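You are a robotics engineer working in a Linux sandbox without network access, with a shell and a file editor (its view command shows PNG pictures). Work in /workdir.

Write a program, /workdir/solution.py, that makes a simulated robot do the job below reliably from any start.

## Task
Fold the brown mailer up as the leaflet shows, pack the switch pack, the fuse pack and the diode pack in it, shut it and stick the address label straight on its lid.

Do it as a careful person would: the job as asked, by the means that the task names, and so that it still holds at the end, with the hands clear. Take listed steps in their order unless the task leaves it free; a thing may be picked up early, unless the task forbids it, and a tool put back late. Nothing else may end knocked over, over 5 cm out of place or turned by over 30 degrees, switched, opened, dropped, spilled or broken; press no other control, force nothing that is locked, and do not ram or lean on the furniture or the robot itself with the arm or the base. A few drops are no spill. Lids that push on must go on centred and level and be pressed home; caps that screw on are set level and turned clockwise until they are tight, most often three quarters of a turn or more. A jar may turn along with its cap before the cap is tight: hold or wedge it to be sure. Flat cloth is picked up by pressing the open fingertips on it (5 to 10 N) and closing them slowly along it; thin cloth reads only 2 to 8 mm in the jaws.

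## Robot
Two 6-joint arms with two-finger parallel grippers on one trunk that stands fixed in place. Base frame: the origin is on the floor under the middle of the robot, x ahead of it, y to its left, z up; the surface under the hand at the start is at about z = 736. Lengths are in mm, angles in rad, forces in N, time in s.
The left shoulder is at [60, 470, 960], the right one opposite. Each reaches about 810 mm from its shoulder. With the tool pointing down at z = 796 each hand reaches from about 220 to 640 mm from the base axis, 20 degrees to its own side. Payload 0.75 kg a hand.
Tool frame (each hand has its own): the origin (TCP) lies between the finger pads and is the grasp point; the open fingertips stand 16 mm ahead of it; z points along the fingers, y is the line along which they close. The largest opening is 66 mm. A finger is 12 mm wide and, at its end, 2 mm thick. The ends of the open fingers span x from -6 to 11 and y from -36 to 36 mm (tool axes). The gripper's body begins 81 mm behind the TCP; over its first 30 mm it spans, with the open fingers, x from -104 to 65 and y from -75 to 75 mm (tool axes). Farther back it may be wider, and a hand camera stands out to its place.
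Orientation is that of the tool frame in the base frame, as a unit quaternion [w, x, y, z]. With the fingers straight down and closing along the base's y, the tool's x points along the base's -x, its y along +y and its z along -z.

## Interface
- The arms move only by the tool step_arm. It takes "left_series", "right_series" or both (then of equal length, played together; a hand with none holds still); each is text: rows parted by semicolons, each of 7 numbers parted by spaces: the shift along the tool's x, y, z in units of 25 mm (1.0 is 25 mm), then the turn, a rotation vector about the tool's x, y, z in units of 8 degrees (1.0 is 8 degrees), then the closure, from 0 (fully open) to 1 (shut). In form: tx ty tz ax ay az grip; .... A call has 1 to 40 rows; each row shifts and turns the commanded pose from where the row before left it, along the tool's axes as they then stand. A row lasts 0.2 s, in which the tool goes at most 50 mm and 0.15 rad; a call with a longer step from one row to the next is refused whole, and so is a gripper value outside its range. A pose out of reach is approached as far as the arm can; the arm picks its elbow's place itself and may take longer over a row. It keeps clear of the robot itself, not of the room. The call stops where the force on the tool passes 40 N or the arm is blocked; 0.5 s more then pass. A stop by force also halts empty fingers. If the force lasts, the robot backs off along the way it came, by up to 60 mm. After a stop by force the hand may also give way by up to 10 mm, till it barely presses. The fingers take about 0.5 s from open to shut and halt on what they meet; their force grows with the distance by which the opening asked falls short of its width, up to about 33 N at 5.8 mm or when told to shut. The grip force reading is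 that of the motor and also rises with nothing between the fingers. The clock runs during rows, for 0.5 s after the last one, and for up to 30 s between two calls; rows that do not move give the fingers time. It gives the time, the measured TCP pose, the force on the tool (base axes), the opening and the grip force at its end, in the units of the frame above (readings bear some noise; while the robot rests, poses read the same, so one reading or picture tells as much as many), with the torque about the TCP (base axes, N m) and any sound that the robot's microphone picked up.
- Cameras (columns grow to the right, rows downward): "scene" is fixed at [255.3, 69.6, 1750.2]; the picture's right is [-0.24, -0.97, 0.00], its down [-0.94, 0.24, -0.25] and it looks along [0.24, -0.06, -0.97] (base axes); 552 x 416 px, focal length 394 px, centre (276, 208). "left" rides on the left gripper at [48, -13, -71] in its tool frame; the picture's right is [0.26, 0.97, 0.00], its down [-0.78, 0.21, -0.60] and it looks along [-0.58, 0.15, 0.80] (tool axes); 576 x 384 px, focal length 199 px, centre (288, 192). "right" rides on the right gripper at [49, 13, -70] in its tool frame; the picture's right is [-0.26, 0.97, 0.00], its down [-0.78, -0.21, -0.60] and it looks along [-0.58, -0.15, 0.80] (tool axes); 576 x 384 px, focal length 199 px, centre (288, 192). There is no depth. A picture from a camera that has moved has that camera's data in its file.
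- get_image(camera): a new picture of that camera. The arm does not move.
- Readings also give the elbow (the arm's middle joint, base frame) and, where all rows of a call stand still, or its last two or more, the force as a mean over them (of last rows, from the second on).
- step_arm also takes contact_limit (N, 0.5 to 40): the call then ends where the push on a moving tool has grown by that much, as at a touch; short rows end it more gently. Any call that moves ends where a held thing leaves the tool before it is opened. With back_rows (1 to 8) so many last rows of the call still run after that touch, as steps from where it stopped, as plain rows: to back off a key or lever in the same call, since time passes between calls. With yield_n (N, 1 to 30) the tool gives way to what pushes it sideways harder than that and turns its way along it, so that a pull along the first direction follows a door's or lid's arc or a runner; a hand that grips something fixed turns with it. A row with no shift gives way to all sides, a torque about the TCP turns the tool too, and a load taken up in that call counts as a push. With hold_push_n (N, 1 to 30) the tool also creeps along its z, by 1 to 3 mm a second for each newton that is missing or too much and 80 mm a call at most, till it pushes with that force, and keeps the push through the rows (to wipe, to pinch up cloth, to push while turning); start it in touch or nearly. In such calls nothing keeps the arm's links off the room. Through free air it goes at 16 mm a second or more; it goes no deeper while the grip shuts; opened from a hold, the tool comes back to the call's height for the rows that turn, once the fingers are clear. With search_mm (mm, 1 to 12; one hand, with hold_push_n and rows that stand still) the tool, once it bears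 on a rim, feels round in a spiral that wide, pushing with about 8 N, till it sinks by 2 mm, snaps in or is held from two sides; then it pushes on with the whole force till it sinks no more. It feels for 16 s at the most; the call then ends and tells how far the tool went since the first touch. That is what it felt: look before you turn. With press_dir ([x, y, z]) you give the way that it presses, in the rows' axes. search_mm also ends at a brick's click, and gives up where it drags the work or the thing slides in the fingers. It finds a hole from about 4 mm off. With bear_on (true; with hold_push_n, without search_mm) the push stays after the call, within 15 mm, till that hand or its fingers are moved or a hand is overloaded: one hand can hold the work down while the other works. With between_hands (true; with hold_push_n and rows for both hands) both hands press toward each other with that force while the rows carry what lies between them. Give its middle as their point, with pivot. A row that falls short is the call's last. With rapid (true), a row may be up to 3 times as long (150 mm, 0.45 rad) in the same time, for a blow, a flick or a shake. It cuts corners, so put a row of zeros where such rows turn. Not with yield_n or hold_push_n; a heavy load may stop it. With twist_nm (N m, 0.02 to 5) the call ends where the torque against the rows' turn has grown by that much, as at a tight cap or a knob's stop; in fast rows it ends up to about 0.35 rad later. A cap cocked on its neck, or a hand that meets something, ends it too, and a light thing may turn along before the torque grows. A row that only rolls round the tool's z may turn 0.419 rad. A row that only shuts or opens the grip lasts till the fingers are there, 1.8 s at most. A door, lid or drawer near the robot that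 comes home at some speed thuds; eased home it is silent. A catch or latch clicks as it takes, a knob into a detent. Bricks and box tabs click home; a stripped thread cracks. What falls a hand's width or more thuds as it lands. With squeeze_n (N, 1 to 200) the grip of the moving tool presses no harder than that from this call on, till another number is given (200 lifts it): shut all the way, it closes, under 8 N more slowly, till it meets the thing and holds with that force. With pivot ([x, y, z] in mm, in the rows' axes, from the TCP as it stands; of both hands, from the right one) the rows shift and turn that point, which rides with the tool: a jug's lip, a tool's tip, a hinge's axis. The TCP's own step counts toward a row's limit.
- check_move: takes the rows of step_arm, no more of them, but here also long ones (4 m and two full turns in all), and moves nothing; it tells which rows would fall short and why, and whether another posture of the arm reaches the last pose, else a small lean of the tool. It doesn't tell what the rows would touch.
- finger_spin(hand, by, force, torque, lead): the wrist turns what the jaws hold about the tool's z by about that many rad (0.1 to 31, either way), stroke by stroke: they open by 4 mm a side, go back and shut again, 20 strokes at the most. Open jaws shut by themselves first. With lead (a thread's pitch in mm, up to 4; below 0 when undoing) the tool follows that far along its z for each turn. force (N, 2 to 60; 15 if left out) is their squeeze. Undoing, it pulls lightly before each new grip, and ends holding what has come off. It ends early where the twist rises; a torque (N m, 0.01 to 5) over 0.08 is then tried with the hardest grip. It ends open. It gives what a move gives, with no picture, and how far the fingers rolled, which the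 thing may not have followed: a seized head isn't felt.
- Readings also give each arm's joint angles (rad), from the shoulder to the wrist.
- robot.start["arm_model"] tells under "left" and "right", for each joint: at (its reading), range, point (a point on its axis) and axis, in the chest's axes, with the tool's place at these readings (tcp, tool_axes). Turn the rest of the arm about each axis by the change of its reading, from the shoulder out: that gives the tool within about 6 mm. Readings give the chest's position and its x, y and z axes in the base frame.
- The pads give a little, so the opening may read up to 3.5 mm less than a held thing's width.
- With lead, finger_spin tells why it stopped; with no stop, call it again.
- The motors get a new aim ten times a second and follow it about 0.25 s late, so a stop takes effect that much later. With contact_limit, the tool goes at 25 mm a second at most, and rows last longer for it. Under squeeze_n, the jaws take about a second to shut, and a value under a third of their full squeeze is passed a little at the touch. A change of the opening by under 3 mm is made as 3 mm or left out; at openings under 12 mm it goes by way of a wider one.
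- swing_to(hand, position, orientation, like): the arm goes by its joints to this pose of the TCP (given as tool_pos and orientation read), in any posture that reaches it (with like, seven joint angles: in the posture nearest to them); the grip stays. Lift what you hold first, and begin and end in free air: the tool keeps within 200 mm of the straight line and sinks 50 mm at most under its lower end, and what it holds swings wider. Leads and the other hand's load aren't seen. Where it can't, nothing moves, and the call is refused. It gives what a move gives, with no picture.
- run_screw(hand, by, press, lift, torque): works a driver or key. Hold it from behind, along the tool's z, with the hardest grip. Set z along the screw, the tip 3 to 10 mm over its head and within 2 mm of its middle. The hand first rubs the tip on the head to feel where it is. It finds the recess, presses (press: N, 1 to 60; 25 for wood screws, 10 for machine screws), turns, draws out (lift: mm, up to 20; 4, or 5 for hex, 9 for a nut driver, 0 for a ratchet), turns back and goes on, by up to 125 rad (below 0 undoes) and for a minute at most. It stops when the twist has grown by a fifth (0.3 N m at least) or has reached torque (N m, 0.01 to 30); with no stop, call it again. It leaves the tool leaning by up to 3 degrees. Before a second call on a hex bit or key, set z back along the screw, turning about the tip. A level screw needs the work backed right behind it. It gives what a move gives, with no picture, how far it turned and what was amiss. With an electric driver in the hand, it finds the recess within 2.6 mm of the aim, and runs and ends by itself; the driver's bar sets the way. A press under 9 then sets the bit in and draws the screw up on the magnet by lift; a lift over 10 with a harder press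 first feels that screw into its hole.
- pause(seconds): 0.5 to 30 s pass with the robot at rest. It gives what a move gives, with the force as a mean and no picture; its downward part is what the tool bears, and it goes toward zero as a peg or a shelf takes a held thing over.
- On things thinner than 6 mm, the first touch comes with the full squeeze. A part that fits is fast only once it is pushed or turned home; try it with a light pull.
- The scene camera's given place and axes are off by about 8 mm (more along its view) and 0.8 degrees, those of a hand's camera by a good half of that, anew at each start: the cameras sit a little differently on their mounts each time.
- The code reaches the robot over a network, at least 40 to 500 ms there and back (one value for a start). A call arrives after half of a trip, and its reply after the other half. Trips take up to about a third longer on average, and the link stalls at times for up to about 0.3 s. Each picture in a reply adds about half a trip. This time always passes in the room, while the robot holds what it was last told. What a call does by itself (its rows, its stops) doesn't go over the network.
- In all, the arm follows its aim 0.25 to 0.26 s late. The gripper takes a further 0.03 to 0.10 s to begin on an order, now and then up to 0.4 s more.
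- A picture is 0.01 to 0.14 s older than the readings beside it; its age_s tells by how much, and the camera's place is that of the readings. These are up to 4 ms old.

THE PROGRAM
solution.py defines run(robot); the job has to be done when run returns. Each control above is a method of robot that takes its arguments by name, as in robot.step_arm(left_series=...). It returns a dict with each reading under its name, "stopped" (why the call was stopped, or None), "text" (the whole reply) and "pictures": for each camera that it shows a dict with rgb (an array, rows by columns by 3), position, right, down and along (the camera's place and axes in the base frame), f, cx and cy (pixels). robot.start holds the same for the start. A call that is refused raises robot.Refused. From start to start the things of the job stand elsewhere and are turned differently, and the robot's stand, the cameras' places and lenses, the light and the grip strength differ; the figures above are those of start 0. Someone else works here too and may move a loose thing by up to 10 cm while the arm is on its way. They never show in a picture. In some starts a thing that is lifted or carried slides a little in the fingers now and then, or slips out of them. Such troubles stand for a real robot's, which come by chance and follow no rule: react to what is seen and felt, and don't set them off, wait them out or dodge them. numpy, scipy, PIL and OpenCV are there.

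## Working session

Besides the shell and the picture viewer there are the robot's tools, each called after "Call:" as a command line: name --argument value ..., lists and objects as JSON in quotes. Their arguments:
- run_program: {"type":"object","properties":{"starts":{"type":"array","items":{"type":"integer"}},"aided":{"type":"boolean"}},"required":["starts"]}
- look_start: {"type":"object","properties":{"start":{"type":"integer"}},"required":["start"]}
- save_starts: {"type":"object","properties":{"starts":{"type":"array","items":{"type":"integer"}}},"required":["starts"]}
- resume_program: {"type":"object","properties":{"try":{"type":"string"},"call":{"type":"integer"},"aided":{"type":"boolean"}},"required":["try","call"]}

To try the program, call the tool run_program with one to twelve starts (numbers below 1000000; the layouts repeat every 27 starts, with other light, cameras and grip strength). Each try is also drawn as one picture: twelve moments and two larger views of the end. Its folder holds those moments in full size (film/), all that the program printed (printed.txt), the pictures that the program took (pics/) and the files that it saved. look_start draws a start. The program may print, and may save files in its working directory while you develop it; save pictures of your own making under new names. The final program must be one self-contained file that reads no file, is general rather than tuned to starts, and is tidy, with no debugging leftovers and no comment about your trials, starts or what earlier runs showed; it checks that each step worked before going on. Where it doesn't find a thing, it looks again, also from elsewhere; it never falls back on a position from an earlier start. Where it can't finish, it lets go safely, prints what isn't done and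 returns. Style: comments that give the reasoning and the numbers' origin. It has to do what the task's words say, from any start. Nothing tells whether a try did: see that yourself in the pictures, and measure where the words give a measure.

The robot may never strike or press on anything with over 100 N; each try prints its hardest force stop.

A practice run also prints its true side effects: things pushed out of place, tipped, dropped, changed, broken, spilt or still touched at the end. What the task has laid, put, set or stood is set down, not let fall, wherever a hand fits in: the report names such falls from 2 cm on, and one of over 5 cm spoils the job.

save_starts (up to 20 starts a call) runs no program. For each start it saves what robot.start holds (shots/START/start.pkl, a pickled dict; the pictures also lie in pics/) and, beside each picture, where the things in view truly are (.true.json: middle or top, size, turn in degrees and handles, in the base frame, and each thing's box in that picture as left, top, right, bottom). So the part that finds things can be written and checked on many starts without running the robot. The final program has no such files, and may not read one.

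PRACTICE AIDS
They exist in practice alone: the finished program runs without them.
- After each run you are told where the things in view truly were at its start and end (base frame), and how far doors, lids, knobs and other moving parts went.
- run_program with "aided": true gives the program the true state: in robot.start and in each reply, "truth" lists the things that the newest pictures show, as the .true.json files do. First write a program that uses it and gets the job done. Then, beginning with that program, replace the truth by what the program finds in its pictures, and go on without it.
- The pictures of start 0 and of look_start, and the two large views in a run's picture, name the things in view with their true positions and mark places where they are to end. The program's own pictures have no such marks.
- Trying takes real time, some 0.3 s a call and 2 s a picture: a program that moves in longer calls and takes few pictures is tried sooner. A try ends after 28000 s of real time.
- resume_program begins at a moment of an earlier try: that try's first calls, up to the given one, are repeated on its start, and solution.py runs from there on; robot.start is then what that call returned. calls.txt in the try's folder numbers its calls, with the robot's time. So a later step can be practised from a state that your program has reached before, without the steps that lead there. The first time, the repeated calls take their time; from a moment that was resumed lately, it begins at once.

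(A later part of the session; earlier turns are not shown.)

```bash
cd /workdir && python3 - <<'E'
exec(open('dev/ed.py').read())
sub('70',"({'lid': -15, 'tuck': 118}, {'lid': 15, 'tuck': 70})","({'lid': -40, 'tuck': 75}, {'lid': 0, 'tuck': 50})")
sub('70',"goals, 6 if missed else 2)","goals, 2)")
sub('70',"""    missed = shape.angles['lid'] > 20
""","")
sub('70',"if missed else","if shape.angles['lid'] > 20 else")
E
python3 build.py dev/aid.py dev/x_one.py; cd dev; cat > t_reopen.py <<'E'
from t_pick import *
for f in '81/state_722 85/state_593 51/state_581 52/state_816 53/state_541 61/state_614 69/state_664 71/state_584 76/state_576 77/state_604'.split():
    b=bench('131_start'+f); 
    if b.mailer.angles['lid']<20: b.mailer=b.mailer.bent({'lid':51,'tuck':50})
    t=crease_tuck(b.shape); c,p=cast_task(b.room,b.rig.arms,t,b.mailer.pose)
    print(f,ps(b.mailer.pose),len(t.strokes[0].ways.cost),round(c,1),p and wstr(p[0]))
E
python3 t_reopen.py
```

```text
81/state_722 (443.6,-43.6)/-124.4 46 inf None
85/state_593 (444.0,-122.8)/-134.7 46 inf None
51/state_581 (401.6,-78.0)/-139.5 46 inf None
52/state_816 (319.8,-198.6)/-130.0 46 inf None
53/state_541 (470.9,-89.4)/-129.4 46 inf None
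61/state_614 (397.9,99.0)/-60.9 46 inf None
69/state_664 (392.7,159.1)/-40.2 46 inf None
71/state_584 (431.5,-130.0)/-129.8 46 inf None
76/state_576 (468.2,-138.8)/-129.1 46 inf None
77/state_604 (472.4,111.9)/-46.9 46 inf None
```

```bash
cd /workdir && python3 - <<'E'
exec(open('dev/ed.py').read())
import re
s=open('src/70_folding.py').read()
i=s.index('def crease_tuck'); j=s.index('def press_lid')
s=s[:i]+'''def crease_tuck(shape):
    """The tuck flap is only started, so that it keeps its spring and holds the lid shut."""
    return Task([pinching(shape, 'tuck', spots_on('tuck', 36, (-30, 0, 30), MID), ({'tuck': 100}, {'tuck': 55}), 2)])


def holding_top(shape):
    """Hold the box down by a side's top.  The hand comes from outside, and its tip must
    not overhang the inner wall, along which a wing comes down at 74 from the middle."""
    tops = [(sx * 81.5, y, 66.5) for sx in BOTH for y in (-36, -15, 10)]
    holder = pressing(shape, tops, [{'lid': a} for a in (30, 60, 80, 90)], -14 * Z, (32, 43, 54))
    spots, axes = holder.ways.spot, holder.ways.axes
    overhang = 79 - abs(spots[:, 0]) + np.ptp(TIP_X) * abs(axes[:, 0, 0])
    holder.ways.cost[:] += 0.3 * np.maximum(overhang, 0) ** 2
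    return holder.keeping((axes[:, 0, 2] * spots[:, 0] < -35) & (overhang < 3.5))


def shut_lid(shape):
    """Bent square, the tuck flap would come down on the front wall; it clears that from 107 degrees on."""
    lid, tuck = shape.angles['lid'], shape.angles['tuck']
    stages = [(lid, angle) for angle in np.linspace(tuck, 120, 5)] + [(angle, 120) for angle in np.linspace(lid, 64, 6)[1:]]
    return Task([shutting(shape, stages), holding_top(shape)])


def reopen_lid(shape):
    """A tuck flap that has missed the box can be bent in again only with the lid upright."""
    spots = spots_on('tuck', flap_length('tuck'), (-30, 0, 30), CARD)
    ways = all_ways(spots, np.arange(-150, -29, 15), (35, 45, 55), UPPER_ROLLS, follows=(0, -15))
    return Task([sweeping(shape, 'tuck', ways, 'lid', -30, 2, 20, ['tuck'], heel=24), holding_top(shape)])


'''+s[j:]
open('src/70_folding.py','w').write(s)
sub('55','''    """The shut fingers push a panel's underside until''','''    """The shut fingers push a panel until''')
sub('55','''        slide = np.outer(''','''        ahead = np.sign(goal - now) * Z
        slide = np.outer(''')
sub('55','''(off + FINGER_TAPER * heel) * Z)
            return Key(touching(axes, 1, 0, point, frame[:3, 2]) @ shift(heel * Z), 0, bent, rubbing,
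                       push=force * share * (not off) * frame[:3, 2])''','''(off + FINGER_TAPER * heel) * ahead)
            return Key(touching(axes, 1, 0, point, rotate(frame, ahead)) @ shift(heel * Z), 0, bent, rubbing,
                       push=force * share * (not off) * rotate(frame, ahead))''')
sub('90','''    yield Step('crease the tuck flap', crease_tuck, {'tuck': 45, 'lid': 5},
               lambda shape: shape.angles['lid'] > 68 or shape.angles['lid'] < 38 and shape.angles['tuck'] > 30)''',
'''    yield Step('open the lid again', reopen_lid, {'lid': 10}, lambda shape: not 38 < shape.angles['lid'] <= 68)
    yield Step('crease the tuck flap', crease_tuck, {'tuck': 45}, past({'tuck': 30, 'lid': 68}))''')
E
python3 build.py dev/aid.py dev/x_one.py; cd dev; sed -i 's/crease_tuck/reopen_lid/' t_reopen.py; python3 t_reopen.py
```

```text
81/state_722 (443.6,-43.6)/-124.4 810 0.3 R@[-30,271,3] az-30 el55 r135 f-15
85/state_593 (444.0,-122.8)/-134.7 802 2.2 R@[-30,271,3] az-30 el55 r180 f-15
51/state_581 (401.6,-78.0)/-139.5 802 2.0 L@[-30,271,3] az-120 el35 r180 f0
52/state_816 (319.8,-198.6)/-130.0 802 1.6 R@[30,271,3] az-150 el55 r90 f0
53/state_541 (470.9,-89.4)/-129.4 802 0.7 R@[0,271,3] az-30 el55 r135 f-15
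61/state_614 (397.9,99.0)/-60.9 802 0.2 L@[30,271,3] az-150 el55 r225 f-15
69/state_664 (392.7,159.1)/-40.2 802 2.8 L@[-30,271,3] az-60 el55 r135 f-15
71/state_584 (431.5,-130.0)/-129.8 802 0.4 R@[0,271,3] az-30 el55 r135 f-15
76/state_576 (468.2,-138.8)/-129.1 802 2.8 R@[-30,271,3] az-30 el55 r180 f-15
77/state_604 (472.4,111.9)/-46.9 802 4.7 L@[30,271,3] az-150 el55 r180 f-15
```

```bash
cd /workdir && echo 'ROWS=6; PICS=0; COUNT=3' > dev/opts.py && ./go.sh x_one 131_start81/state_722 131_start85/state_593 | tail -3
```

```text
752 1656s FOLD 735 crease tuck flap t @741 > 
753 1661s engage R@[30,214,0] az70 el0 r90 f0 L@[-82,-36,66] az-150 el43 r225 f0
765 1690s FOLD 752 shut lid @753 > 
```

Call:
resume_program --try "131_start81" --call 722 --aided true

```text
start 81: the program crashed; ended at 1703 s after 79 calls; force stops 0; side effects: none; picture: runs/135_start81/film.png
truly, at the start (base frame, mm): brown mailer middle [406.0, -111.0, 747.0], turned -129.0 degrees; switch pack middle [404.0, 105.0, 754.0], turned 121.0 degrees; brown mailer inside top [409.0, -113.0, 749.0], turned -129.0 degrees; fuse pack middle [424.0, 185.0, 754.0], turned -158.0 degrees; diode pack middle [598.0, 109.0, 754.0], turned -28.0 degrees; address label middle [674.0, 129.0, 821.0], turned -113.0 degrees; brown mailer right front ear middle [279.0, -140.0, 747.0], turned to -0.0 degrees (shut 90.0, open 0.0); brown mailer front wall middle [342.0, -59.0, 747.0], turned to 0.0 degrees (shut 90.0, open 0.0); brown mailer right outer wall middle [334.0, -200.0, 747.0], turned to -0.0 degrees (shut 90.0, open 0.0); brown mailer right wall top middle [312.0, -228.0, 747.0], turned to -0.0 degrees (shut 90.0, open 0.0); brown mailer left front ear middle [407.0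, 20.0, 747.0], turned to -0.0 degrees (shut 90.0, open 0.0); brown mailer left inner wall middle [522.0, 32.0, 747.0], turned to -0.0 degrees (shut 90.0, open 0.0); brown mailer right inner wall middle [291.0, -254.0, 747.0], turned to -0.0 degrees (shut 90.0, open 0.0); brown mailer left wall top middle [501.0, 6.0, 747.0], turned to -0.0 degrees (shut 90.0, open 0.0); brown mailer right back ear middle [405.0, -242.0, 747.0], turned to 0.0 degrees (shut 90.0, open 0.0); brown mailer back wall middle [471.0, -163.0, 747.0], turned to -0.0 degrees (shut 90.0, open 0.0)
truly, at the end (base frame, mm): brown mailer middle [521.0, -114.0, 747.0], turned -145.0 degrees; switch pack middle [555.0, -79.0, 757.0], turned -56.0 degrees; brown mailer inside top [523.0, -117.0, 749.0], turned -145.0 degrees; fuse pack middle [516.0, -98.0, 757.0], turned 124.0 degrees; diode pack middle [475.0, -120.0, 757.0], turned -55.0 degrees; address label middle [674.0, 129.0, 821.0], turned -113.0 degrees; brown mailer tuck flap middle [534.0, -132.0, 931.0], turned to 32.0 degrees (shut 90.0, open 0.0); brown mailer right lid wing middle [475.0, -173.0, 857.0], turned to 91.3 degrees (shut 90.0, open 0.0); brown mailer left lid wing middle [592.0, -91.0, 857.0], turned to 91.5 degrees (shut 90.0, open 0.0); brown mailer lid middle [547.0, -151.0, 860.0], turned to 6.0 degrees (shut 90.0, open 0.0); brown mailer right wall top middle [455.0, -160.0, 811.0], turned to 84.0 degrees (shut 90.0, open 0.0); brown mailer left wall top middle [587.0, -68.0, 811.0], turned to 82.4 degrees (shut 90.0, open 0.0); brown mailer front wall middle [491.0, -72.0, 778.0], turned to 90.0 degrees (shut 90.0, open 0.0); brown mailer left inner wall middle [584.0, -70.0, 780.0], turned to 96.9 degrees (shut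 90.0, open 0.0); brown mailer right inner wall middle [458.0, -158.0, 780.0], turned to 95.3 degrees (shut 90.0, open 0.0); brown mailer left outer wall middle [589.0, -66.0, 779.0], turned to 89.6 degrees (shut 90.0, open 0.0)
truly, parts that move: brown mailer right front ear turns from 90 (shut) to 0 (open) degrees: -0 at the start, -0 to -0 on the way, -0 at the end; brown mailer front wall turns from 90 (shut) to 0 (open) degrees: 0 at the start, 0 to 90 on the way, 90 at the end; brown mailer right outer wall turns from 90 (shut) to 0 (open) degrees: -0 at the start, -0 to 89.6 on the way, 89.6 at the end; brown mailer right wall top turns from 90 (shut) to 0 (open) degrees: -0 at the start, -0 to 84 on the way, 84 at the end; brown mailer left front ear turns from 90 (shut) to 0 (open) degrees: -0 at the start, -0 to 89.5 on the way, 89.5 at the end; brown mailer left inner wall turns from 90 (shut) to 0 (open) degrees: -0 at the start, -0 to 97 on the way, 96.9 at the end; brown mailer right inner wall turns from 90 (shut) to 0 (open) degrees: -0 at the start, -0 to 95.4 on the way, 95.3 at the end; brown mailer left wall top turns from 90 (shut) to 0 (open) degrees: -0 at the start, -0 to 82.4 on the way, 82.4 at the end
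test
```

```bash
cd /workdir && grep -v -e ' look ' -e SAVED runs/135_start81/log.txt | cut -c1-400 | tail -12
```

```text
726 1578s engage R@[-30,271,3] az-30 el55 r135 f-15 L@[-82,-15,66] az-150 el43 r225 f0
750 1616s perform B88 tuck55|lid46|tuck58|lid34 tuck46|lid17 tuck37|lid0 tuck28|lid-19|lid-28|lid-9|lid-5
755 1620s FOLD 722 open lid again @726 > lid-5
758 1628s engage R@[0,250,2] az78 el0 r90 f0
775 1657s perform lid0 tuck48|lid18 tuck52 T5|lid26 tuck58 T8|lid20 tuck42 T11|lid9 tuck32|lid6
780 1663s FOLD 755 crease tuck flap @758 > lid6 tuck32
780 1663s SETBACK it has not worked
783 1671s engage R@[30,250,2] az78 el0 r90 f0
796 1695s perform tuck30|lid12 tuck48|lid23 tuck55 T9|lid27 tuck58 tip20 T20|lid23 tuck40 T22|lid6 tuck32 tip0
801 1701s FOLD 780 crease tuck flap @783 > 
```

```bash
cd /workdir && python3 - <<'E'
exec(open('dev/ed.py').read())
s=open('src/70_folding.py').read()
i=s.index('def crease_tuck'); j=s.index('def holding_top'); k=s.index('def shut_lid')
s=s[:i]+s[j:k]+'''def crease_tuck(shape):
    """The tuck flap is only started, so that it keeps its spring and holds the lid shut.
    If the box's own weight was not enough for that the first time, the other hand helps."""
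    stroke = pinching(shape, 'tuck', spots_on('tuck', 36, (-30, 0, 30), MID), ({'tuck': 100}, {'tuck': 55}), 2)
    return Task([stroke, holding_top(shape)] if shape.angles['tuck'] > 15 else [stroke])


'''+s[k:]
open('src/70_folding.py','w').write(s)
sub('90',"past({'tuck': 30, 'lid': 68})","past({'tuck': 38, 'lid': 68})")
E
./go.sh x_one 131_start81/state_722 131_start85/state_593 | tail -7
```

```text
723 1576s engage R@[-30,271,3] az-30 el55 r135 f-15 L@[-82,-15,66] az-150 el43 r225 f0
735 1605s FOLD 722 open lid again @723 > 
740 1623s tow R@[132,-25,5] az-25 el0 r270 f0(460.0,-140.0)/-120.0
741 1631s engage R@[30,250,2] az90 el0 r90 f0 L@[-82,-15,66] az-150 el32 r225 f0
753 1664s FOLD 735 crease tuck flap t @741 > 
754 1671s engage R@[30,214,0] az70 el0 r90 f0 L@[-82,-36,66] az-150 el43 r225 f0
766 1700s FOLD 753 shut lid @754 > 
```

Call:
resume_program --try "131_start81" --call 722 --aided true

```text
start 81: the program crashed; ended at 1733 s after 94 calls; force stops 0; side effects: none; picture: runs/136_start81/film.png
truly, at the start (base frame, mm): brown mailer middle [406.0, -111.0, 747.0], turned -129.0 degrees; switch pack middle [404.0, 105.0, 754.0], turned 121.0 degrees; brown mailer inside top [409.0, -113.0, 749.0], turned -129.0 degrees; fuse pack middle [424.0, 185.0, 754.0], turned -158.0 degrees; diode pack middle [598.0, 109.0, 754.0], turned -28.0 degrees; address label middle [674.0, 129.0, 821.0], turned -113.0 degrees; brown mailer right front ear middle [279.0, -140.0, 747.0], turned to -0.0 degrees (shut 90.0, open 0.0); brown mailer front wall middle [342.0, -59.0, 747.0], turned to 0.0 degrees (shut 90.0, open 0.0); brown mailer right outer wall middle [334.0, -200.0, 747.0], turned to -0.0 degrees (shut 90.0, open 0.0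); brown mailer right wall top middle [312.0, -228.0, 747.0], turned to -0.0 degrees (shut 90.0, open 0.0); brown mailer left front ear middle [407.0, 20.0, 747.0], turned to -0.0 degrees (shut 90.0, open 0.0); brown mailer left inner wall middle [522.0, 32.0, 747.0], turned to -0.0 degrees (shut 90.0, open 0.0); brown mailer right inner wall middle [291.0, -254.0, 747.0], turned to -0.0 degrees (shut 90.0, open 0.0); brown mailer left wall top middle [501.0, 6.0, 747.0], turned to -0.0 degrees (shut 90.0, open 0.0); brown mailer right back ear middle [405.0, -242.0, 747.0], turned to 0.0 degrees (shut 90.0, open 0.0); brown mailer back wall middle [471.0, -163.0, 747.0], turned to -0.0 degrees (shut 90.0, open 0.0)
truly, at the end (base frame, mm): brown mailer middle [456.0, -56.0, 747.0], turned -116.0 degrees; switch pack middle [480.0, -14.0, 757.0], turned -27.0 degrees; diode pack middle [436.0, -90.0, 757.0], turned -25.0 degrees; address label middle [674.0, 129.0, 821.0], turned -113.0 degrees; brown mailer tuck flap middle [406.0, -31.0, 868.0], turned to 45.9 degrees (shut 90.0, open 0.0); brown mailer left lid wing middle [485.0, 9.0, 823.0], turned to 91.4 degrees (shut 90.0, open 0.0); brown mailer left wall top middle [491.0, 16.0, 811.0], turned to 82.7 degrees (shut 90.0, open 0.0); brown mailer right lid wing middle [422.0, -119.0, 823.0], turned to 91.3 degrees (shut 90.0, open 0.0); brown mailer lid middle [466.0, -61.0, 841.0], turned to 50.8 degrees (shut 90.0, open 0.0); brown mailer left outer wall middle [493.0, 19.0, 779.0], turned to 89.6 degrees (shut 90.0, open 0.0); brown mailer left inner wall middle [490.0, 13.0, 780.0], turned to 96.6 degrees (shut 90.0, open 0.0); brown mailer right wall top middle [421.0, -128.0, 811.0], turned to 84.0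 degrees (shut 90.0, open 0.0); brown mailer front wall middle [410.0, -33.0, 778.0], turned to 90.7 degrees (shut 90.0, open 0.0); brown mailer right inner wall middle [422.0, -124.0, 780.0], turned to 95.3 degrees (shut 90.0, open 0.0); brown mailer right outer wall middle [419.0, -131.0, 779.0], turned to 89.6 degrees (shut 90.0, open 0.0); brown mailer back wall middle [502.0, -78.0, 779.0], turned to 90.9 degrees (shut 90.0, open 0.0)
truly, parts that move: brown mailer right front ear turns from 90 (shut) to 0 (open) degrees: -0 at the start, -0 to -0 on the way, -0 at the end; brown mailer front wall turns from 90 (shut) to 0 (open) degrees: 0 at the start, 0 to 91.2 on the way, 90.7 at the end; brown mailer right outer wall turns from 90 (shut) to 0 (open) degrees: -0 at the start, -0 to 89.6 on the way, 89.6 at the end; brown mailer right wall top turns from 90 (shut) to 0 (open) degrees: -0 at the start, -0 to 84 on the way, 84 at the end; brown mailer left front ear turns from 90 (shut) to 0 (open) degrees: -0 at the start, -0 to 89.6 on the way, 89.5 at the end; brown mailer left inner wall turns from 90 (shut) to 0 (open) degrees: -0 at the start, -0 to 97 on the way, 96.6 at the end; brown mailer right inner wall turns from 90 (shut) to 0 (open) degrees: -0 at the start, -0 to 95.4 on the way, 95.3 at the end; brown mailer left wall top turns from 90 (shut) to 0 (open) degrees: -0 at the start, -0 to 82.7 on the way, 82.7 at the end
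test
```

```bash
cd /workdir && grep -v -e ' look ' -e SAVED runs/136_start81/log.txt | cut -c1-400 | tail -12
```

```text
726 1578s engage R@[-30,271,3] az-30 el55 r135 f-15 L@[-82,-15,66] az-150 el43 r225 f0
748 1614s perform tuck56|B88|tuck59|lid36 tuck57|lid17 tuck46|lid-0 tuck30|lid-19 tuck26|lid-28|lid-9|lid-5
753 1618s FOLD 722 open lid again @726 > lid-5
758 1634s engage R@[0,250,2] az78 el0 r90 f0 L@[-82,10,66] az-150 el32 r225 f0
780 1669s perform tuck52|tuck77|tuck96|tuck77|tuck53
785 1679s FOLD 753 crease tuck flap @758 > tuck53
789 1689s engage R@[30,214,0] az70 el0 r90 f0 L@[-82,10,66] az-150 el43 r225 f0
811 1724s perform lid11 tuck71|lid29 tuck99|lid58 tuck92|lid74 tuck82|lid80 tuck56|lid87 tuck36|lid65 tuck45|lid51
816 1732s FOLD 785 shut lid @789 > lid51 tuck46
816 1732s SETBACK it has not worked
```

```bash
cd /workdir && python3 - <<'E'
exec(open('dev/ed.py').read())
sub('70','''    """Bent square, the tuck flap would come down on the front wall; it clears that from 107 degrees on."""
    lid, tuck = shape.angles['lid'], shape.angles['tuck']
    stages = [(lid, angle) for angle in np.linspace(tuck, 120, 5)] + [(angle, 120) for angle in np.linspace(lid, 64, 6)[1:]]
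''','''    """Bent square, the tuck flap would come down on the front wall; it clears that from 107 degrees on.
    A lid that has been opened again stands back, and its soft hinge yields while the flap is bent."""
    start = shape.angles['lid'], shape.angles['tuck']
    bent = start[0] if start[0] >= 0 else 32, 120
    stages = [*np.linspace(start, bent, 5), *np.linspace(bent, (64, 120), 6)[1:]]
''')
sub('70',"'lid', -30, 2, 20, ['tuck']","'lid', -52, 3, 0, ['tuck']")
sub('70',"follows=(0, -15))","follows=(0, -15, -30))")
E
./go.sh x_one 131_start81/state_722 131_start85/state_593 | tail -7; cd dev; python3 t_reopen.py
```

```text
723 1576s engage R@[-30,271,3] az-30 el55 r225 f-30 L@[-82,-15,66] az-150 el43 r225 f0
735 1606s FOLD 722 open lid again @723 > 
740 1621s tow R@[132,-25,5] az-25 el0 r270 f0(460.0,-120.0)/-120.0
741 1628s engage R@[30,250,2] az90 el0 r90 f0 L@[-82,-15,66] az-150 el32 r225 f0
753 1659s FOLD 735 crease tuck flap t @741 > 
754 1663s engage R@[30,214,0] az70 el0 r90 f0 L@[-82,-36,66] az-150 el43 r225 f0
766 1693s FOLD 753 shut lid @754 > 
81/state_722 (443.6,-43.6)/-124.4 1215 0.3 R@[-30,271,3] az-30 el55 r225 f-30
85/state_593 (444.0,-122.8)/-134.7 1203 2.1 R@[-30,271,3] az-30 el55 r225 f-30
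51/state_581 (401.6,-78.0)/-139.5 1203 2.7 R@[-30,271,3] az-30 el55 r180 f-30
52/state_816 (319.8,-198.6)/-130.0 1203 1.5 R@[30,271,3] az-30 el55 r135 f-30
53/state_541 (470.9,-89.4)/-129.4 1203 0.7 R@[30,271,3] az-30 el55 r225 f-30
61/state_614 (397.9,99.0)/-60.9 1203 0.2 L@[30,271,3] az-150 el55 r90 f-30
69/state_664 (392.7,159.1)/-40.2 1203 2.7 L@[30,271,3] az-150 el55 r225 f-30
71/state_584 (431.5,-130.0)/-129.8 1203 0.3 R@[30,271,3] az-30 el55 r225 f-30
76/state_576 (468.2,-138.8)/-129.1 1203 2.8 R@[-30,271,3] az-30 el55 r225 f-30
77/state_604 (472.4,111.9)/-46.9 1203 4.6 L@[-30,271,3] az-150 el55 r225 f-30
```

Call:
resume_program --try "131_start81" --call 722 --aided true

```text
start 81: the program crashed; ended at 1732 s after 96 calls; force stops 0; side effects: none; picture: runs/137_start81/film.png
truly, at the start (base frame, mm): brown mailer middle [406.0, -111.0, 747.0], turned -129.0 degrees; switch pack middle [404.0, 105.0, 754.0], turned 121.0 degrees; brown mailer inside top [409.0, -113.0, 749.0], turned -129.0 degrees; fuse pack middle [424.0, 185.0, 754.0], turned -158.0 degrees; diode pack middle [598.0, 109.0, 754.0], turned -28.0 degrees; address label middle [674.0, 129.0, 821.0], turned -113.0 degrees; brown mailer right front ear middle [279.0, -140.0, 747.0], turned to -0.0 degrees (shut 90.0, open 0.0); brown mailer front wall middle [342.0, -59.0, 747.0], turned to 0.0 degrees (shut 90.0, open 0.0); brown mailer right outer wall middle [334.0, -200.0, 747.0], turned to -0.0 degrees (shut 90.0, open 0.0); brown mailer right wall top middle [312.0, -228.0, 747.0], turned to -0.0 degrees (shut 90.0, open 0.0); brown mailer left front ear middle [407.0, 20.0, 747.0], turned to -0.0 degrees (shut 90.0, open 0.0); brown mailer left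 inner wall middle [522.0, 32.0, 747.0], turned to -0.0 degrees (shut 90.0, open 0.0); brown mailer right inner wall middle [291.0, -254.0, 747.0], turned to -0.0 degrees (shut 90.0, open 0.0); brown mailer left wall top middle [501.0, 6.0, 747.0], turned to -0.0 degrees (shut 90.0, open 0.0); brown mailer right back ear middle [405.0, -242.0, 747.0], turned to 0.0 degrees (shut 90.0, open 0.0); brown mailer back wall middle [471.0, -163.0, 747.0], turned to -0.0 degrees (shut 90.0, open 0.0)
truly, at the end (base frame, mm): brown mailer middle [457.0, -53.0, 747.0], turned -116.0 degrees; switch pack middle [481.0, -10.0, 757.0], turned -27.0 degrees; fuse pack middle [458.0, -46.0, 757.0], turned 153.0 degrees; diode pack middle [438.0, -86.0, 757.0], turned -25.0 degrees; address label middle [674.0, 129.0, 821.0], turned -113.0 degrees; brown mailer left lid wing middle [486.0, 13.0, 822.0], turned to 91.0 degrees (shut 90.0, open 0.0); brown mailer tuck flap middle [406.0, -28.0, 867.0], turned to 44.9 degrees (shut 90.0, open 0.0); brown mailer left wall top middle [492.0, 19.0, 811.0], turned to 82.7 degrees (shut 90.0, open 0.0); brown mailer left inner wall middle [491.0, 16.0, 780.0], turned to 96.6 degrees (shut 90.0, open 0.0); brown mailer left outer wall middle [494.0, 22.0, 779.0], turned to 89.6 degrees (shut 90.0, open 0.0); brown mailer lid middle [466.0, -57.0, 840.0], turned to 51.9 degrees (shut 90.0, open 0.0); brown mailer right lid wing middle [422.0, -115.0, 822.0], turned to 91.3 degrees (shut 90.0, open 0.0); brown mailer front wall middle [411.0, -30.0, 778.0], turned to 90.7 degrees (shut 90.0, open 0.0); brown mailer right wall top middle [421.0, -125.0, 811.0], turned to 84.0 degrees (shut 90.0, open 0.0); brown mailer back wall middle [503.0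, -75.0, 779.0], turned to 91.0 degrees (shut 90.0, open 0.0); brown mailer right inner wall middle [423.0, -121.0, 780.0], turned to 95.3 degrees (shut 90.0, open 0.0)
truly, parts that move: brown mailer right front ear turns from 90 (shut) to 0 (open) degrees: -0 at the start, -0 to -0 on the way, -0 at the end; brown mailer front wall turns from 90 (shut) to 0 (open) degrees: 0 at the start, 0 to 90.8 on the way, 90.7 at the end; brown mailer right outer wall turns from 90 (shut) to 0 (open) degrees: -0 at the start, -0 to 89.6 on the way, 89.6 at the end; brown mailer right wall top turns from 90 (shut) to 0 (open) degrees: -0 at the start, -0 to 84 on the way, 84 at the end; brown mailer left front ear turns from 90 (shut) to 0 (open) degrees: -0 at the start, -0 to 89.5 on the way, 89.5 at the end; brown mailer left inner wall turns from 90 (shut) to 0 (open) degrees: -0 at the start, -0 to 97 on the way, 96.6 at the end; brown mailer right inner wall turns from 90 (shut) to 0 (open) degrees: -0 at the start, -0 to 95.4 on the way, 95.3 at the end; brown mailer left wall top turns from 90 (shut) to 0 (open) degrees: -0 at the start, -0 to 82.7 on the way, 82.7 at the end
test
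```

```bash
cd /workdir && grep -v -e ' look ' -e SAVED runs/137_start81/log.txt | cut -c1-400 | tail -12
```

```text
726 1578s engage R@[-30,271,3] az-30 el55 r225 f-30 L@[-82,-15,66] az-150 el43 r225 f0
749 1616s perform B88 tuck57|tuck62|lid33 tuck55|lid8 tuck41|lid-13 tuck27|lid-36 tuck23|lid-47|lid-24|lid-10 tuck27
754 1623s FOLD 722 open lid again @726 > lid-10
759 1636s engage R@[0,250,2] az78 el0 r90 f0 L@[-82,10,66] az-150 el32 r225 f0
780 1670s perform tuck54|tuck78|tuck98|tuck78|tuck54
785 1677s FOLD 754 crease tuck flap @759 ERR785[tuck-8] > tuck54
789 1686s engage R@[30,214,0] az60 el0 r90 f0 L@[-82,-36,66] az-150 el54 r225 f0
813 1724s perform lid-7|lid12 tuck61|lid39 tuck70|lid63|lid79 tuck65|tuck54|lid86 tuck46|tuck35|lid53 tuck43
818 1730s FOLD 785 shut lid @789 > lid52 tuck45
818 1730s SETBACK it has not worked
```

```bash
cd /workdir && python3 - <<'E'
exec(open('dev/ed.py').read())
sub('70','''    """Bent square, the tuck flap would come down on the front wall; it clears that from 107 degrees on.
    A lid that has been opened again stands back, and its soft hinge yields while the flap is bent."""
    start = shape.angles['lid'], shape.angles['tuck']
    bent = start[0] if start[0] >= 0 else 32, 120
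    stages = [*np.linspace(start, bent, 5), *np.linspace(bent, (64, 120), 6)[1:]]
''','''    """Bent square, the tuck flap would come down on the front wall; it clears that from 107 degrees on."""
    lid, tuck = shape.angles['lid'], shape.angles['tuck']
    stages = [*np.linspace((lid, tuck), (lid, 120), 5), *np.linspace((lid, 120), (64, 120), 6)[1:]]
''')
sub('70',"'lid', -52, 3, 0, ['tuck']","'lid', -30, 2, 20, ['tuck']")
sub('70',"follows=(0, -15, -30))","follows=(0, -15))")
sub('70','''    """The tuck flap is only started, so that it keeps its spring and holds the lid shut.
    If the box's own weight was not enough for that the first time, the other hand helps."""
    stroke = pinching(shape, 'tuck', spots_on('tuck', 36, (-30, 0, 30), MID), ({'tuck': 100}, {'tuck': 55}), 2)
    return Task([stroke, holding_top(shape)] if shape.angles['tuck'] > 15 else [stroke])
''','''    """The tuck flap is only started, so that it keeps its spring and holds the lid shut.  The rest is done
    against the lid's unbroken hinge.  After a failed try that cannot be relied on, so the flap is then creased in full."""
    spots = spots_on('tuck', 36, (-30, 0, 30), MID)
    if shape.angles['tuck'] < 15:
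        return Task([pinching(shape, 'tuck', spots, ({'tuck': 100}, {'tuck': 55}), 2)])
    goals = {'lid': -40, 'tuck': 110}, {'tuck': 136}, {'lid': -12, 'tuck': 80}
    return Task([pinching(shape, 'tuck', spots, goals, 8), holding_top(shape)])
''')
E
./go.sh x_one 131_start81/state_722 131_start85/state_593 | tail -7
```

```text
723 1576s engage R@[-30,271,3] az-30 el55 r135 f-15 L@[-82,-15,66] az-150 el43 r225 f0
735 1605s FOLD 722 open lid again @723 > 
736 1614s engage R@[-30,250,2] az65 el0 r270 f0 L@[-82,-15,66] az-150 el43 r225 f0
748 1659s FOLD 735 crease tuck flap @736 > 
749 1666s engage R@[30,214,0] az70 el0 r90 f0 L@[-82,-15,66] az-150 el43 r225 f0
761 1698s FOLD 748 shut lid @749 > 
```

Call:
resume_program --try "131_start81" --call 722 --aided true

```text
start 81: the program crashed; ended at 1737 s after 101 calls; force stops 0; side effects: none; picture: runs/138_start81/film.png
truly, at the start (base frame, mm): brown mailer middle [406.0, -111.0, 747.0], turned -129.0 degrees; switch pack middle [404.0, 105.0, 754.0], turned 121.0 degrees; brown mailer inside top [409.0, -113.0, 749.0], turned -129.0 degrees; fuse pack middle [424.0, 185.0, 754.0], turned -158.0 degrees; diode pack middle [598.0, 109.0, 754.0], turned -28.0 degrees; address label middle [674.0, 129.0, 821.0], turned -113.0 degrees; brown mailer right front ear middle [279.0, -140.0, 747.0], turned to -0.0 degrees (shut 90.0, open 0.0); brown mailer front wall middle [342.0, -59.0, 747.0], turned to 0.0 degrees (shut 90.0, open 0.0); brown mailer right outer wall middle [334.0, -200.0, 747.0], turned to -0.0 degrees (shut 90.0, open 0.0); brown mailer right wall top middle [312.0, -228.0, 747.0], turned to -0.0 degrees (shut 90.0, open 0.0); brown mailer left front ear middle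 [407.0, 20.0, 747.0], turned to -0.0 degrees (shut 90.0, open 0.0); brown mailer left inner wall middle [522.0, 32.0, 747.0], turned to -0.0 degrees (shut 90.0, open 0.0); brown mailer right inner wall middle [291.0, -254.0, 747.0], turned to -0.0 degrees (shut 90.0, open 0.0); brown mailer left wall top middle [501.0, 6.0, 747.0], turned to -0.0 degrees (shut 90.0, open 0.0); brown mailer right back ear middle [405.0, -242.0, 747.0], turned to 0.0 degrees (shut 90.0, open 0.0); brown mailer back wall middle [471.0, -163.0, 747.0], turned to -0.0 degrees (shut 90.0, open 0.0)
truly, at the end (base frame, mm): brown mailer middle [447.0, -48.0, 747.0], turned -124.0 degrees; address label middle [674.0, 129.0, 821.0], turned -113.0 degrees; brown mailer left wall top middle [492.0, 19.0, 810.0], turned to 87.2 degrees (shut 90.0, open 0.0); brown mailer right wall top middle [403.0, -115.0, 811.0], turned to 84.0 degrees (shut 90.0, open 0.0); brown mailer lid middle [448.0, -48.0, 808.0], turned to 91.0 degrees (shut 90.0, open 0.0); brown mailer left lid wing middle [488.0, 11.0, 785.0], turned to 91.5 degrees (shut 90.0, open 0.0); brown mailer left outer wall middle [494.0, 21.0, 779.0], turned to 89.6 degrees (shut 90.0, open 0.0); brown mailer left inner wall middle [490.0, 15.0, 780.0], turned to 92.1 degrees (shut 90.0, open 0.0); brown mailer right lid wing middle [409.0, -108.0, 785.0], turned to 91.4 degrees (shut 90.0, open 0.0); brown mailer right inner wall middle [405.0, -112.0, 780.0], turned to 95.3 degrees (shut 90.0, open 0.0); brown mailer right front ear middle [379.0, -99.0, 778.0], turned to 89.4 degrees (shut 90.0, open 0.0); brown mailer tuck flap middle [407.0, -21.0, 778.0], turned to 88.6 degrees (shut 90.0, open 0.0); brown mailer front wall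 middle [404.0, -19.0, 778.0], turned to 89.2 degrees (shut 90.0, open 0.0); brown mailer right outer wall middle [401.0, -118.0, 779.0], turned to 89.6 degrees (shut 90.0, open 0.0); brown mailer back wall middle [490.0, -76.0, 779.0], turned to 91.2 degrees (shut 90.0, open 0.0); label feeder middle [730.0, 106.0, 783.0], turned -113.0 degrees
truly, parts that move: brown mailer right front ear turns from 90 (shut) to 0 (open) degrees: -0 at the start, -0 to 89.4 on the way, 89.4 at the end; brown mailer front wall turns from 90 (shut) to 0 (open) degrees: 0 at the start, 0 to 90 on the way, 89.2 at the end; brown mailer right outer wall turns from 90 (shut) to 0 (open) degrees: -0 at the start, -0 to 89.6 on the way, 89.6 at the end; brown mailer right wall top turns from 90 (shut) to 0 (open) degrees: -0 at the start, -0 to 84 on the way, 84 at the end; brown mailer left front ear turns from 90 (shut) to 0 (open) degrees: -0 at the start, -0 to 89.6 on the way, 89.5 at the end; brown mailer left inner wall turns from 90 (shut) to 0 (open) degrees: -0 at the start, -0 to 97 on the way, 92.1 at the end; brown mailer right inner wall turns from 90 (shut) to 0 (open) degrees: -0 at the start, -0 to 95.4 on the way, 95.3 at the end; brown mailer left wall top turns from 90 (shut) to 0 (open) degrees: -0 at the start, -0 to 87.2 on the way, 87.2 at the end
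test
```

```bash
cd /workdir && grep -v -e ' look ' -e SAVED runs/138_start81/log.txt | cut -c1-400 | tail -12; cd dev; python3 tr4.py 131_start56 318 335 | cut -c1-170;  python3 tr4.py 131_start62 411 436 | cut -c1-170; cd ..; W=200 ./w.sh 131 'R side [ui]'
```

```text
726 1578s engage R@[-30,271,3] az-30 el55 r135 f-15 L@[-82,-15,66] az-150 el43 r225 f0
751 1617s perform tuck58|B88|tuck61|lid36 tuck53|lid17 tuck48|lid-0 tuck27|lid-18|lid-28|lid-9|lid-5
756 1621s FOLD 722 open lid again @726 > lid-5
760 1630s engage R@[-30,250,2] az65 el0 r90 f0 L@[-82,-36,66] az-150 el32 r225 f0
785 1673s perform lid-18 tuck60|lid-31 tuck94|lid-36 tuck125|tuck134|lid-9 tuck78|lid-5
790 1678s FOLD 756 crease tuck flap @760 > tuck77
794 1691s engage R@[30,214,0] az70 el0 r90 f0 L@[-82,10,66] az-150 el43 r225 f0
818 1729s perform Lt86 Li93|lid12 tuck112|lid37 tuck115|lid62 tuck121|lid71 tuck104|lid90 tuck90
823 1736s FOLD 790 shut lid @794 > lid91 tuck89
319 M2,-3,1/0/0 l 216,-19,36 e5,0,2 f4,7,7 w19 r -50,-65,88 e0,0,0 f-6,8,1 w32
320 M2,-3,1/0/0 l 216,-19,36 e5,0,2 f4,6,6 w19 r -52,-59,43 e-2,0,0 f2,-3,4 w32
321 M1,-1,1/0/0 l 216,-19,36 e4,0,2 f5,7,4 w19 r -53,-52,37 e-3,2,-7 f10,-13,1 w2 F86
322 M1,-1,1/0/0 l 216,-19,36 e4,0,2 f5,7,7 w19 r -53,-52,37 e-3,2,0 f6,-8,14 w2
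325 M4,-9,16/-1/17 l 216,-19,36 e4,0,2 f5,7,6 w19 r -50,-56,67 e0,0,2 f-1,2,-7 w2 F69 tip17
326 M4,-9,16/-1/17 l 214,-18,34 e3,1,0 f4,7,5 w19 r -50,-56,67 e0,0,2 f-1,2,-6 w2
327 M4,-9,16/-1/17 l 201,-22,14 e1,0,0 f5,7,6 w19 r -50,-56,67 e0,0,2 f-1,1,-8 w2
328 M-1,-13,16/-1/16 l 162,-27,22 e43,-5,-9 f-2,-3,-1 w49 r -56,-61,67 e-6,-5,2 f-3,3,0 w2 Ro4 Rt92 Ri4
329 M-2,-13,16/-1/16 l 163,-27,22 e43,-5,-9 f1,2,6 w49 r -56,-61,67 e-6,-5,2 f0,-2,0 w2
330 M-3,-12,15/-1/14 l 163,-27,22 e43,-5,-9 f0,1,6 w49 r -58,-61,64 e-8,-4,-1 f0,0,4 w2 F72 Rt85 tip14
331 M-13,-10,13/-1/13 l 179,-26,59 e1,-3,0 f-6,-8,-9 w50 r -57,-60,63 e1,1,-1 f-1,2,2 w2 Rt61 Ri2
332 M-14,-10,14/-2/14 l 179,-26,59 e1,-3,0 f-7,-7,-9 w50 r -54,-61,110 e2,0,2 f-1,1,-7 w20
333 M-15,0,33/-1/38 tip38
412 M0,0,2/-0/0 l 207,-4,54 e1,-1,3 f-1,-5,4 w18 r -143,98,139 e-5,0,-2 f-2,7,4 w32
413 M0,0,2/-0/0 l 207,-4,54 e1,-1,3 f-2,-5,5 w18 r -139,99,141 e-1,1,0 f-5,8,4 w32
414 M0,0,2/-0/0 l 207,-4,54 e1,-1,3 f-1,-4,4 w18 r -102,94,120 e0,2,0 f-7,6,5 w32
415 M2,2,3/4/1 l 207,-4,54 e1,-1,3 f-1,-5,5 w18 r -103,58,124 e0,4,-3 f-3,8,5 w2 lid7 Lw-3
416 M2,2,4/4/2 l 207,-4,54 e1,-1,3 f-1,-4,5 w18 r -104,55,124 e-2,1,0 f-3,6,8 w2 lid6
419 M1,-3,4/0/2 l 207,-5,53 e0,-1,3 f-4,-9,-8 w18 r -102,57,125 e-2,1,0 f-2,6,8 w2
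420 M1,-3,4/0/2 l 198,3,31 e2,3,1 f5,6,6 w18 r -102,57,125 e-2,1,0 f-2,7,8 w2
421 M1,-3,4/0/2 l 197,1,30 e1,1,0 f6,7,7 w18 r -102,57,125 e-2,1,0 f-2,6,8 w2
422 M-4,-4,2/-1/0 l 116,-3,42 e-1,-3,5 f9,5,14 w47 r -102,57,126 e-2,1,1 f-2,6,8 w2 RFe83 Ro67 Rt92
423 M-4,-4,3/-2/1 l 78,1,22 e-4,24,-77 f8,8,6 w10 r -102,57,126 e-2,0,1 f-1,5,6 w2 B86 RBe90 RFe90 Ro90 Rt71 Ri109
424 M0,-5,4/-1/2 l 82,-24,101 e-1,-1,3 f3,1,-8 w30 r -102,57,125 e-2,1,0 f-1,5,5 w2 lid7 RBe86 RFe81 Ro51 Rt51 Ri63
425 M0,-6,2/0/0 l 82,-24,101 e-1,-1,3 f3,2,-7 w30 r -121,57,158 e-1,-1,0 f5,-10,-7 w32 lid1 Lw-1
426 M0,-6,2/0/0 l 82,-25,102 e-1,-1,3 f2,2,-8 w30 r -118,-59,140 e-2,-1,-3 f-3,14,3 w66
427 M0,-6,2/0/0 l 72,-20,162 e1,0,2 f1,2,-8 w66 r -118,-59,140 e-2,-1,-3 f-3,15,3 w66
431 M0,-1,2/-0/0
433 M-3,-1,2/-0/0 r -61,16,156 e0,3,-2 f-6,12,3 w66 B79
434 M-3,-1,2/-0/0 l 116,9,184 e2,3,-1 f11,7,-1 w66 r -61,16,156 e0,3,-2 f-7,12,2 w66
131:51 (379,-90)/-89 R@[146,-24,0] az12 r270 L@[-35,-94,2] az-102 r90 276 set R side up @281 > Ro40 Rt75
131:51 (341,-1)/110 L@[146,8,0] az-20 r270 R@[-102,177,2] az168 r90 299 roll R side in t t @322 ERR328[B+15] click336 > F88 B88 RBe89 Ro90 Rt83 Ri96
131:52 (341,-217)/-97 R@[146,-28,0] az-0 r90 L@[-35,-94,2] az-128 r90 434 set R side up @439 > Ro39 Rt70
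131:52 (339,-57)/99 L@[146,-16,0] az-8 r270 R@[-102,177,2] az155 r90 459 roll R side in t @473 ERR480[B+14] click487 ERR494[RFe+11] > F88 B83 Ro90 Rt84 Ri95
131:53 (403,-73)/-77 R@[146,-16,0] az8 r270 L@[-50,-94,2] az-102 r90 259 set R side up @263 > Ro38 Rt72
131:53 (341,-78)/109 L@[146,8,0] az-20 r270 R@[-102,177,2] az168 r90 282 roll R side in t @298 ERR304[B+14] click309 ERR316[RFe-9] > F88 B88 Ro90 Rt83 Ri96
131:56 (357,-79)/88 L@[146,-28,0] az12 r270 R@[-50,-94,2] az-90 r270 313 set R side up @318 > F72 Rt85 tip14
131:56 (407,-33)/84 L@[146,-16,0] az-4 r90 R@[-20,-94,2] az-102 r270 391 set R side up @395 > Ro36 Rt60
131:56 (409,-36)/85 L@[146,-28,0] az4 r270 R@[-102,177,2] az168 r90 418 roll R side in @423 ERR429[B+14] ERR442[RFe+11 Ro-9] > B80 Ro50 Rt21 Ri71
131:56 (411,-37)/88 L@[146,-28,0] az4 r270 R@[-102,177,2] az168 r90 449 roll R side in @453 ERR473[RFe+13] >
131:56 (415,-37)/87 L@[146,-28,0] az4 r270 R@[-102,167,2] az168 r90 480 roll R side in @484 ERR503[RFe+15] >
131:56 (418,-37)/87 L@[146,-28,0] az4 r270 R@[-102,167,2] az155 r90 510 roll R side in @514 >
131:56 (358,12)/89 L@[146,-28,0] az-0 r270 R@[-102,177,2] az155 r90 541 roll R side in t @556 ERR562[B+10] >
131:56 (364,13)/90 L@[146,-4,0] az-12 r270 R@[-102,167,2] az142 r90 581 roll R side in @585 ERR603[RBe+9] >
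131:61 (360,-82)/89 L@[146,-28,0] az-4 r270 R@[-50,-94,2] az-90 r270 300 set R side up @304 > Ro37 Rt72
131:61 (341,4)/99 L@[146,12,0] az-24 r270 R@[-102,177,2] az155 r90 322 roll R side in t @335 ERR341[B+14] click346 ERR353[RBe-11] > F88 B88 Ro90 Rt84 Ri95
131:62 (420,-65)/-79 R@[146,4,0] az-0 r270 L@[-50,-94,2] az-102 r90 362 set R side up @367 > Ro37
131:62 (339,41)/100 L@[146,0,0] az-16 r270 R@[-102,177,2] az155 r90 386 roll R side in t t @411 ERR418[B+15] > B86 Ro51 Ri63
131:62 (340,42)/104 L@[146,0,0] az-16 r270 R@[-102,177,2] az168 r90 437 roll R side in @441 >
131:62 (343,44)/105 L@[146,0,0] az-16 r270 R@[-102,167,2] az168 r90 467 roll R side in @471 >
131:62 (347,44)/105 L@[146,4,0] az-16 r270 R@[-102,177,2] az155 r270 498 roll R side in @502 >
131:62 (346,49)/107 L@[146,-8,0] az-12 r270 R@[-102,177,2] az142 r90 526 roll R side in @530 >
131:62 (350,47)/105 L@[146,0,0] az-16 r270 R@[-102,177,2] az130 r270 556 roll R side in @560 ERR581[RFe+10] >
131:69 (316,-164)/83 L@[146,-28,0] az-20 r270 R@[-50,-94,2] az-90 r270 379 set R side up @383 > RBe86 Ro35
131:69 (335,-81)/110 L@[146,8,0] az-20 r270 R@[-102,177,2] az168 r90 401 roll R side in t @414 ERR420[B+14] click425 > F88 B88 Ro90 Rt82 Ri97
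131:71 (439,-112)/-75 R@[146,-20,0] az8 r270 L@[-35,-94,2] az-115 r90 289 set R side up @293 > Ro37 Rt72
131:71 (338,19)/110 L@[146,20,0] az-28 r270 R@[-102,177,2] az168 r90 313 roll R side in t @327 ERR333[B+14] click337 ERR344[RBe+11] > F88 B88 Ro90 Rt84 Ri96
131:76 (315,-146)/82 L@[146,-28,0] az-8 r270 R@[-50,-94,2] az-90 r270 292 set R side up @296 > Ro36 Rt71
131:76 (297,-21)/100 L@[146,12,0] az-24 r270 R@[-102,177,2] az155 r90 317 roll R side in t @330 ERR338[B+13] click342 ERR349[RBe-99] > F88 B89 RBe89 Ro90 Rt83 Ri96
131:77 (406,-67)/-65 R@[146,-12,0] az4 r270 L@[-50,-94,2] az-102 r90 322 set R side up @326 > Ro36 Rt70
131:77 (338,-0)/110 L@[146,24,0] az-28 r270 R@[-102,177,2] az168 r90 345 roll R side in t @360 ERR366[B+13] click371 > F88 B88 RBe89 Ro90 Rt83 Ri96
131:81 (373,-1)/92 L@[146,-20,0] az-8 r90 R@[-50,-94,2] az-102 r90 330 set R side up @335 > Ro39 Rt72
131:81 (373,-1)/92 L@[146,8,0] az-20 r270 R@[-102,177,2] az168 r90 357 roll R side in @361 ERR367[B+14] ERR378[RFe-12] > B81 Ro90 Ri106
131:85 (372,5)/91 L@[146,-28,0] az-20 r270 R@[-50,-94,2] az-102 r90 252 set R side up @257 > Ro39 Rt72
131:85 (374,4)/91 L@[146,12,0] az-24 r270 R@[-102,177,2] az168 r90 276 roll R side in @281 ERR287[B+14] click292 ERR299[RBe+13 RFe+13] > F88 B88 Ro90 Rt83 Ri97
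```

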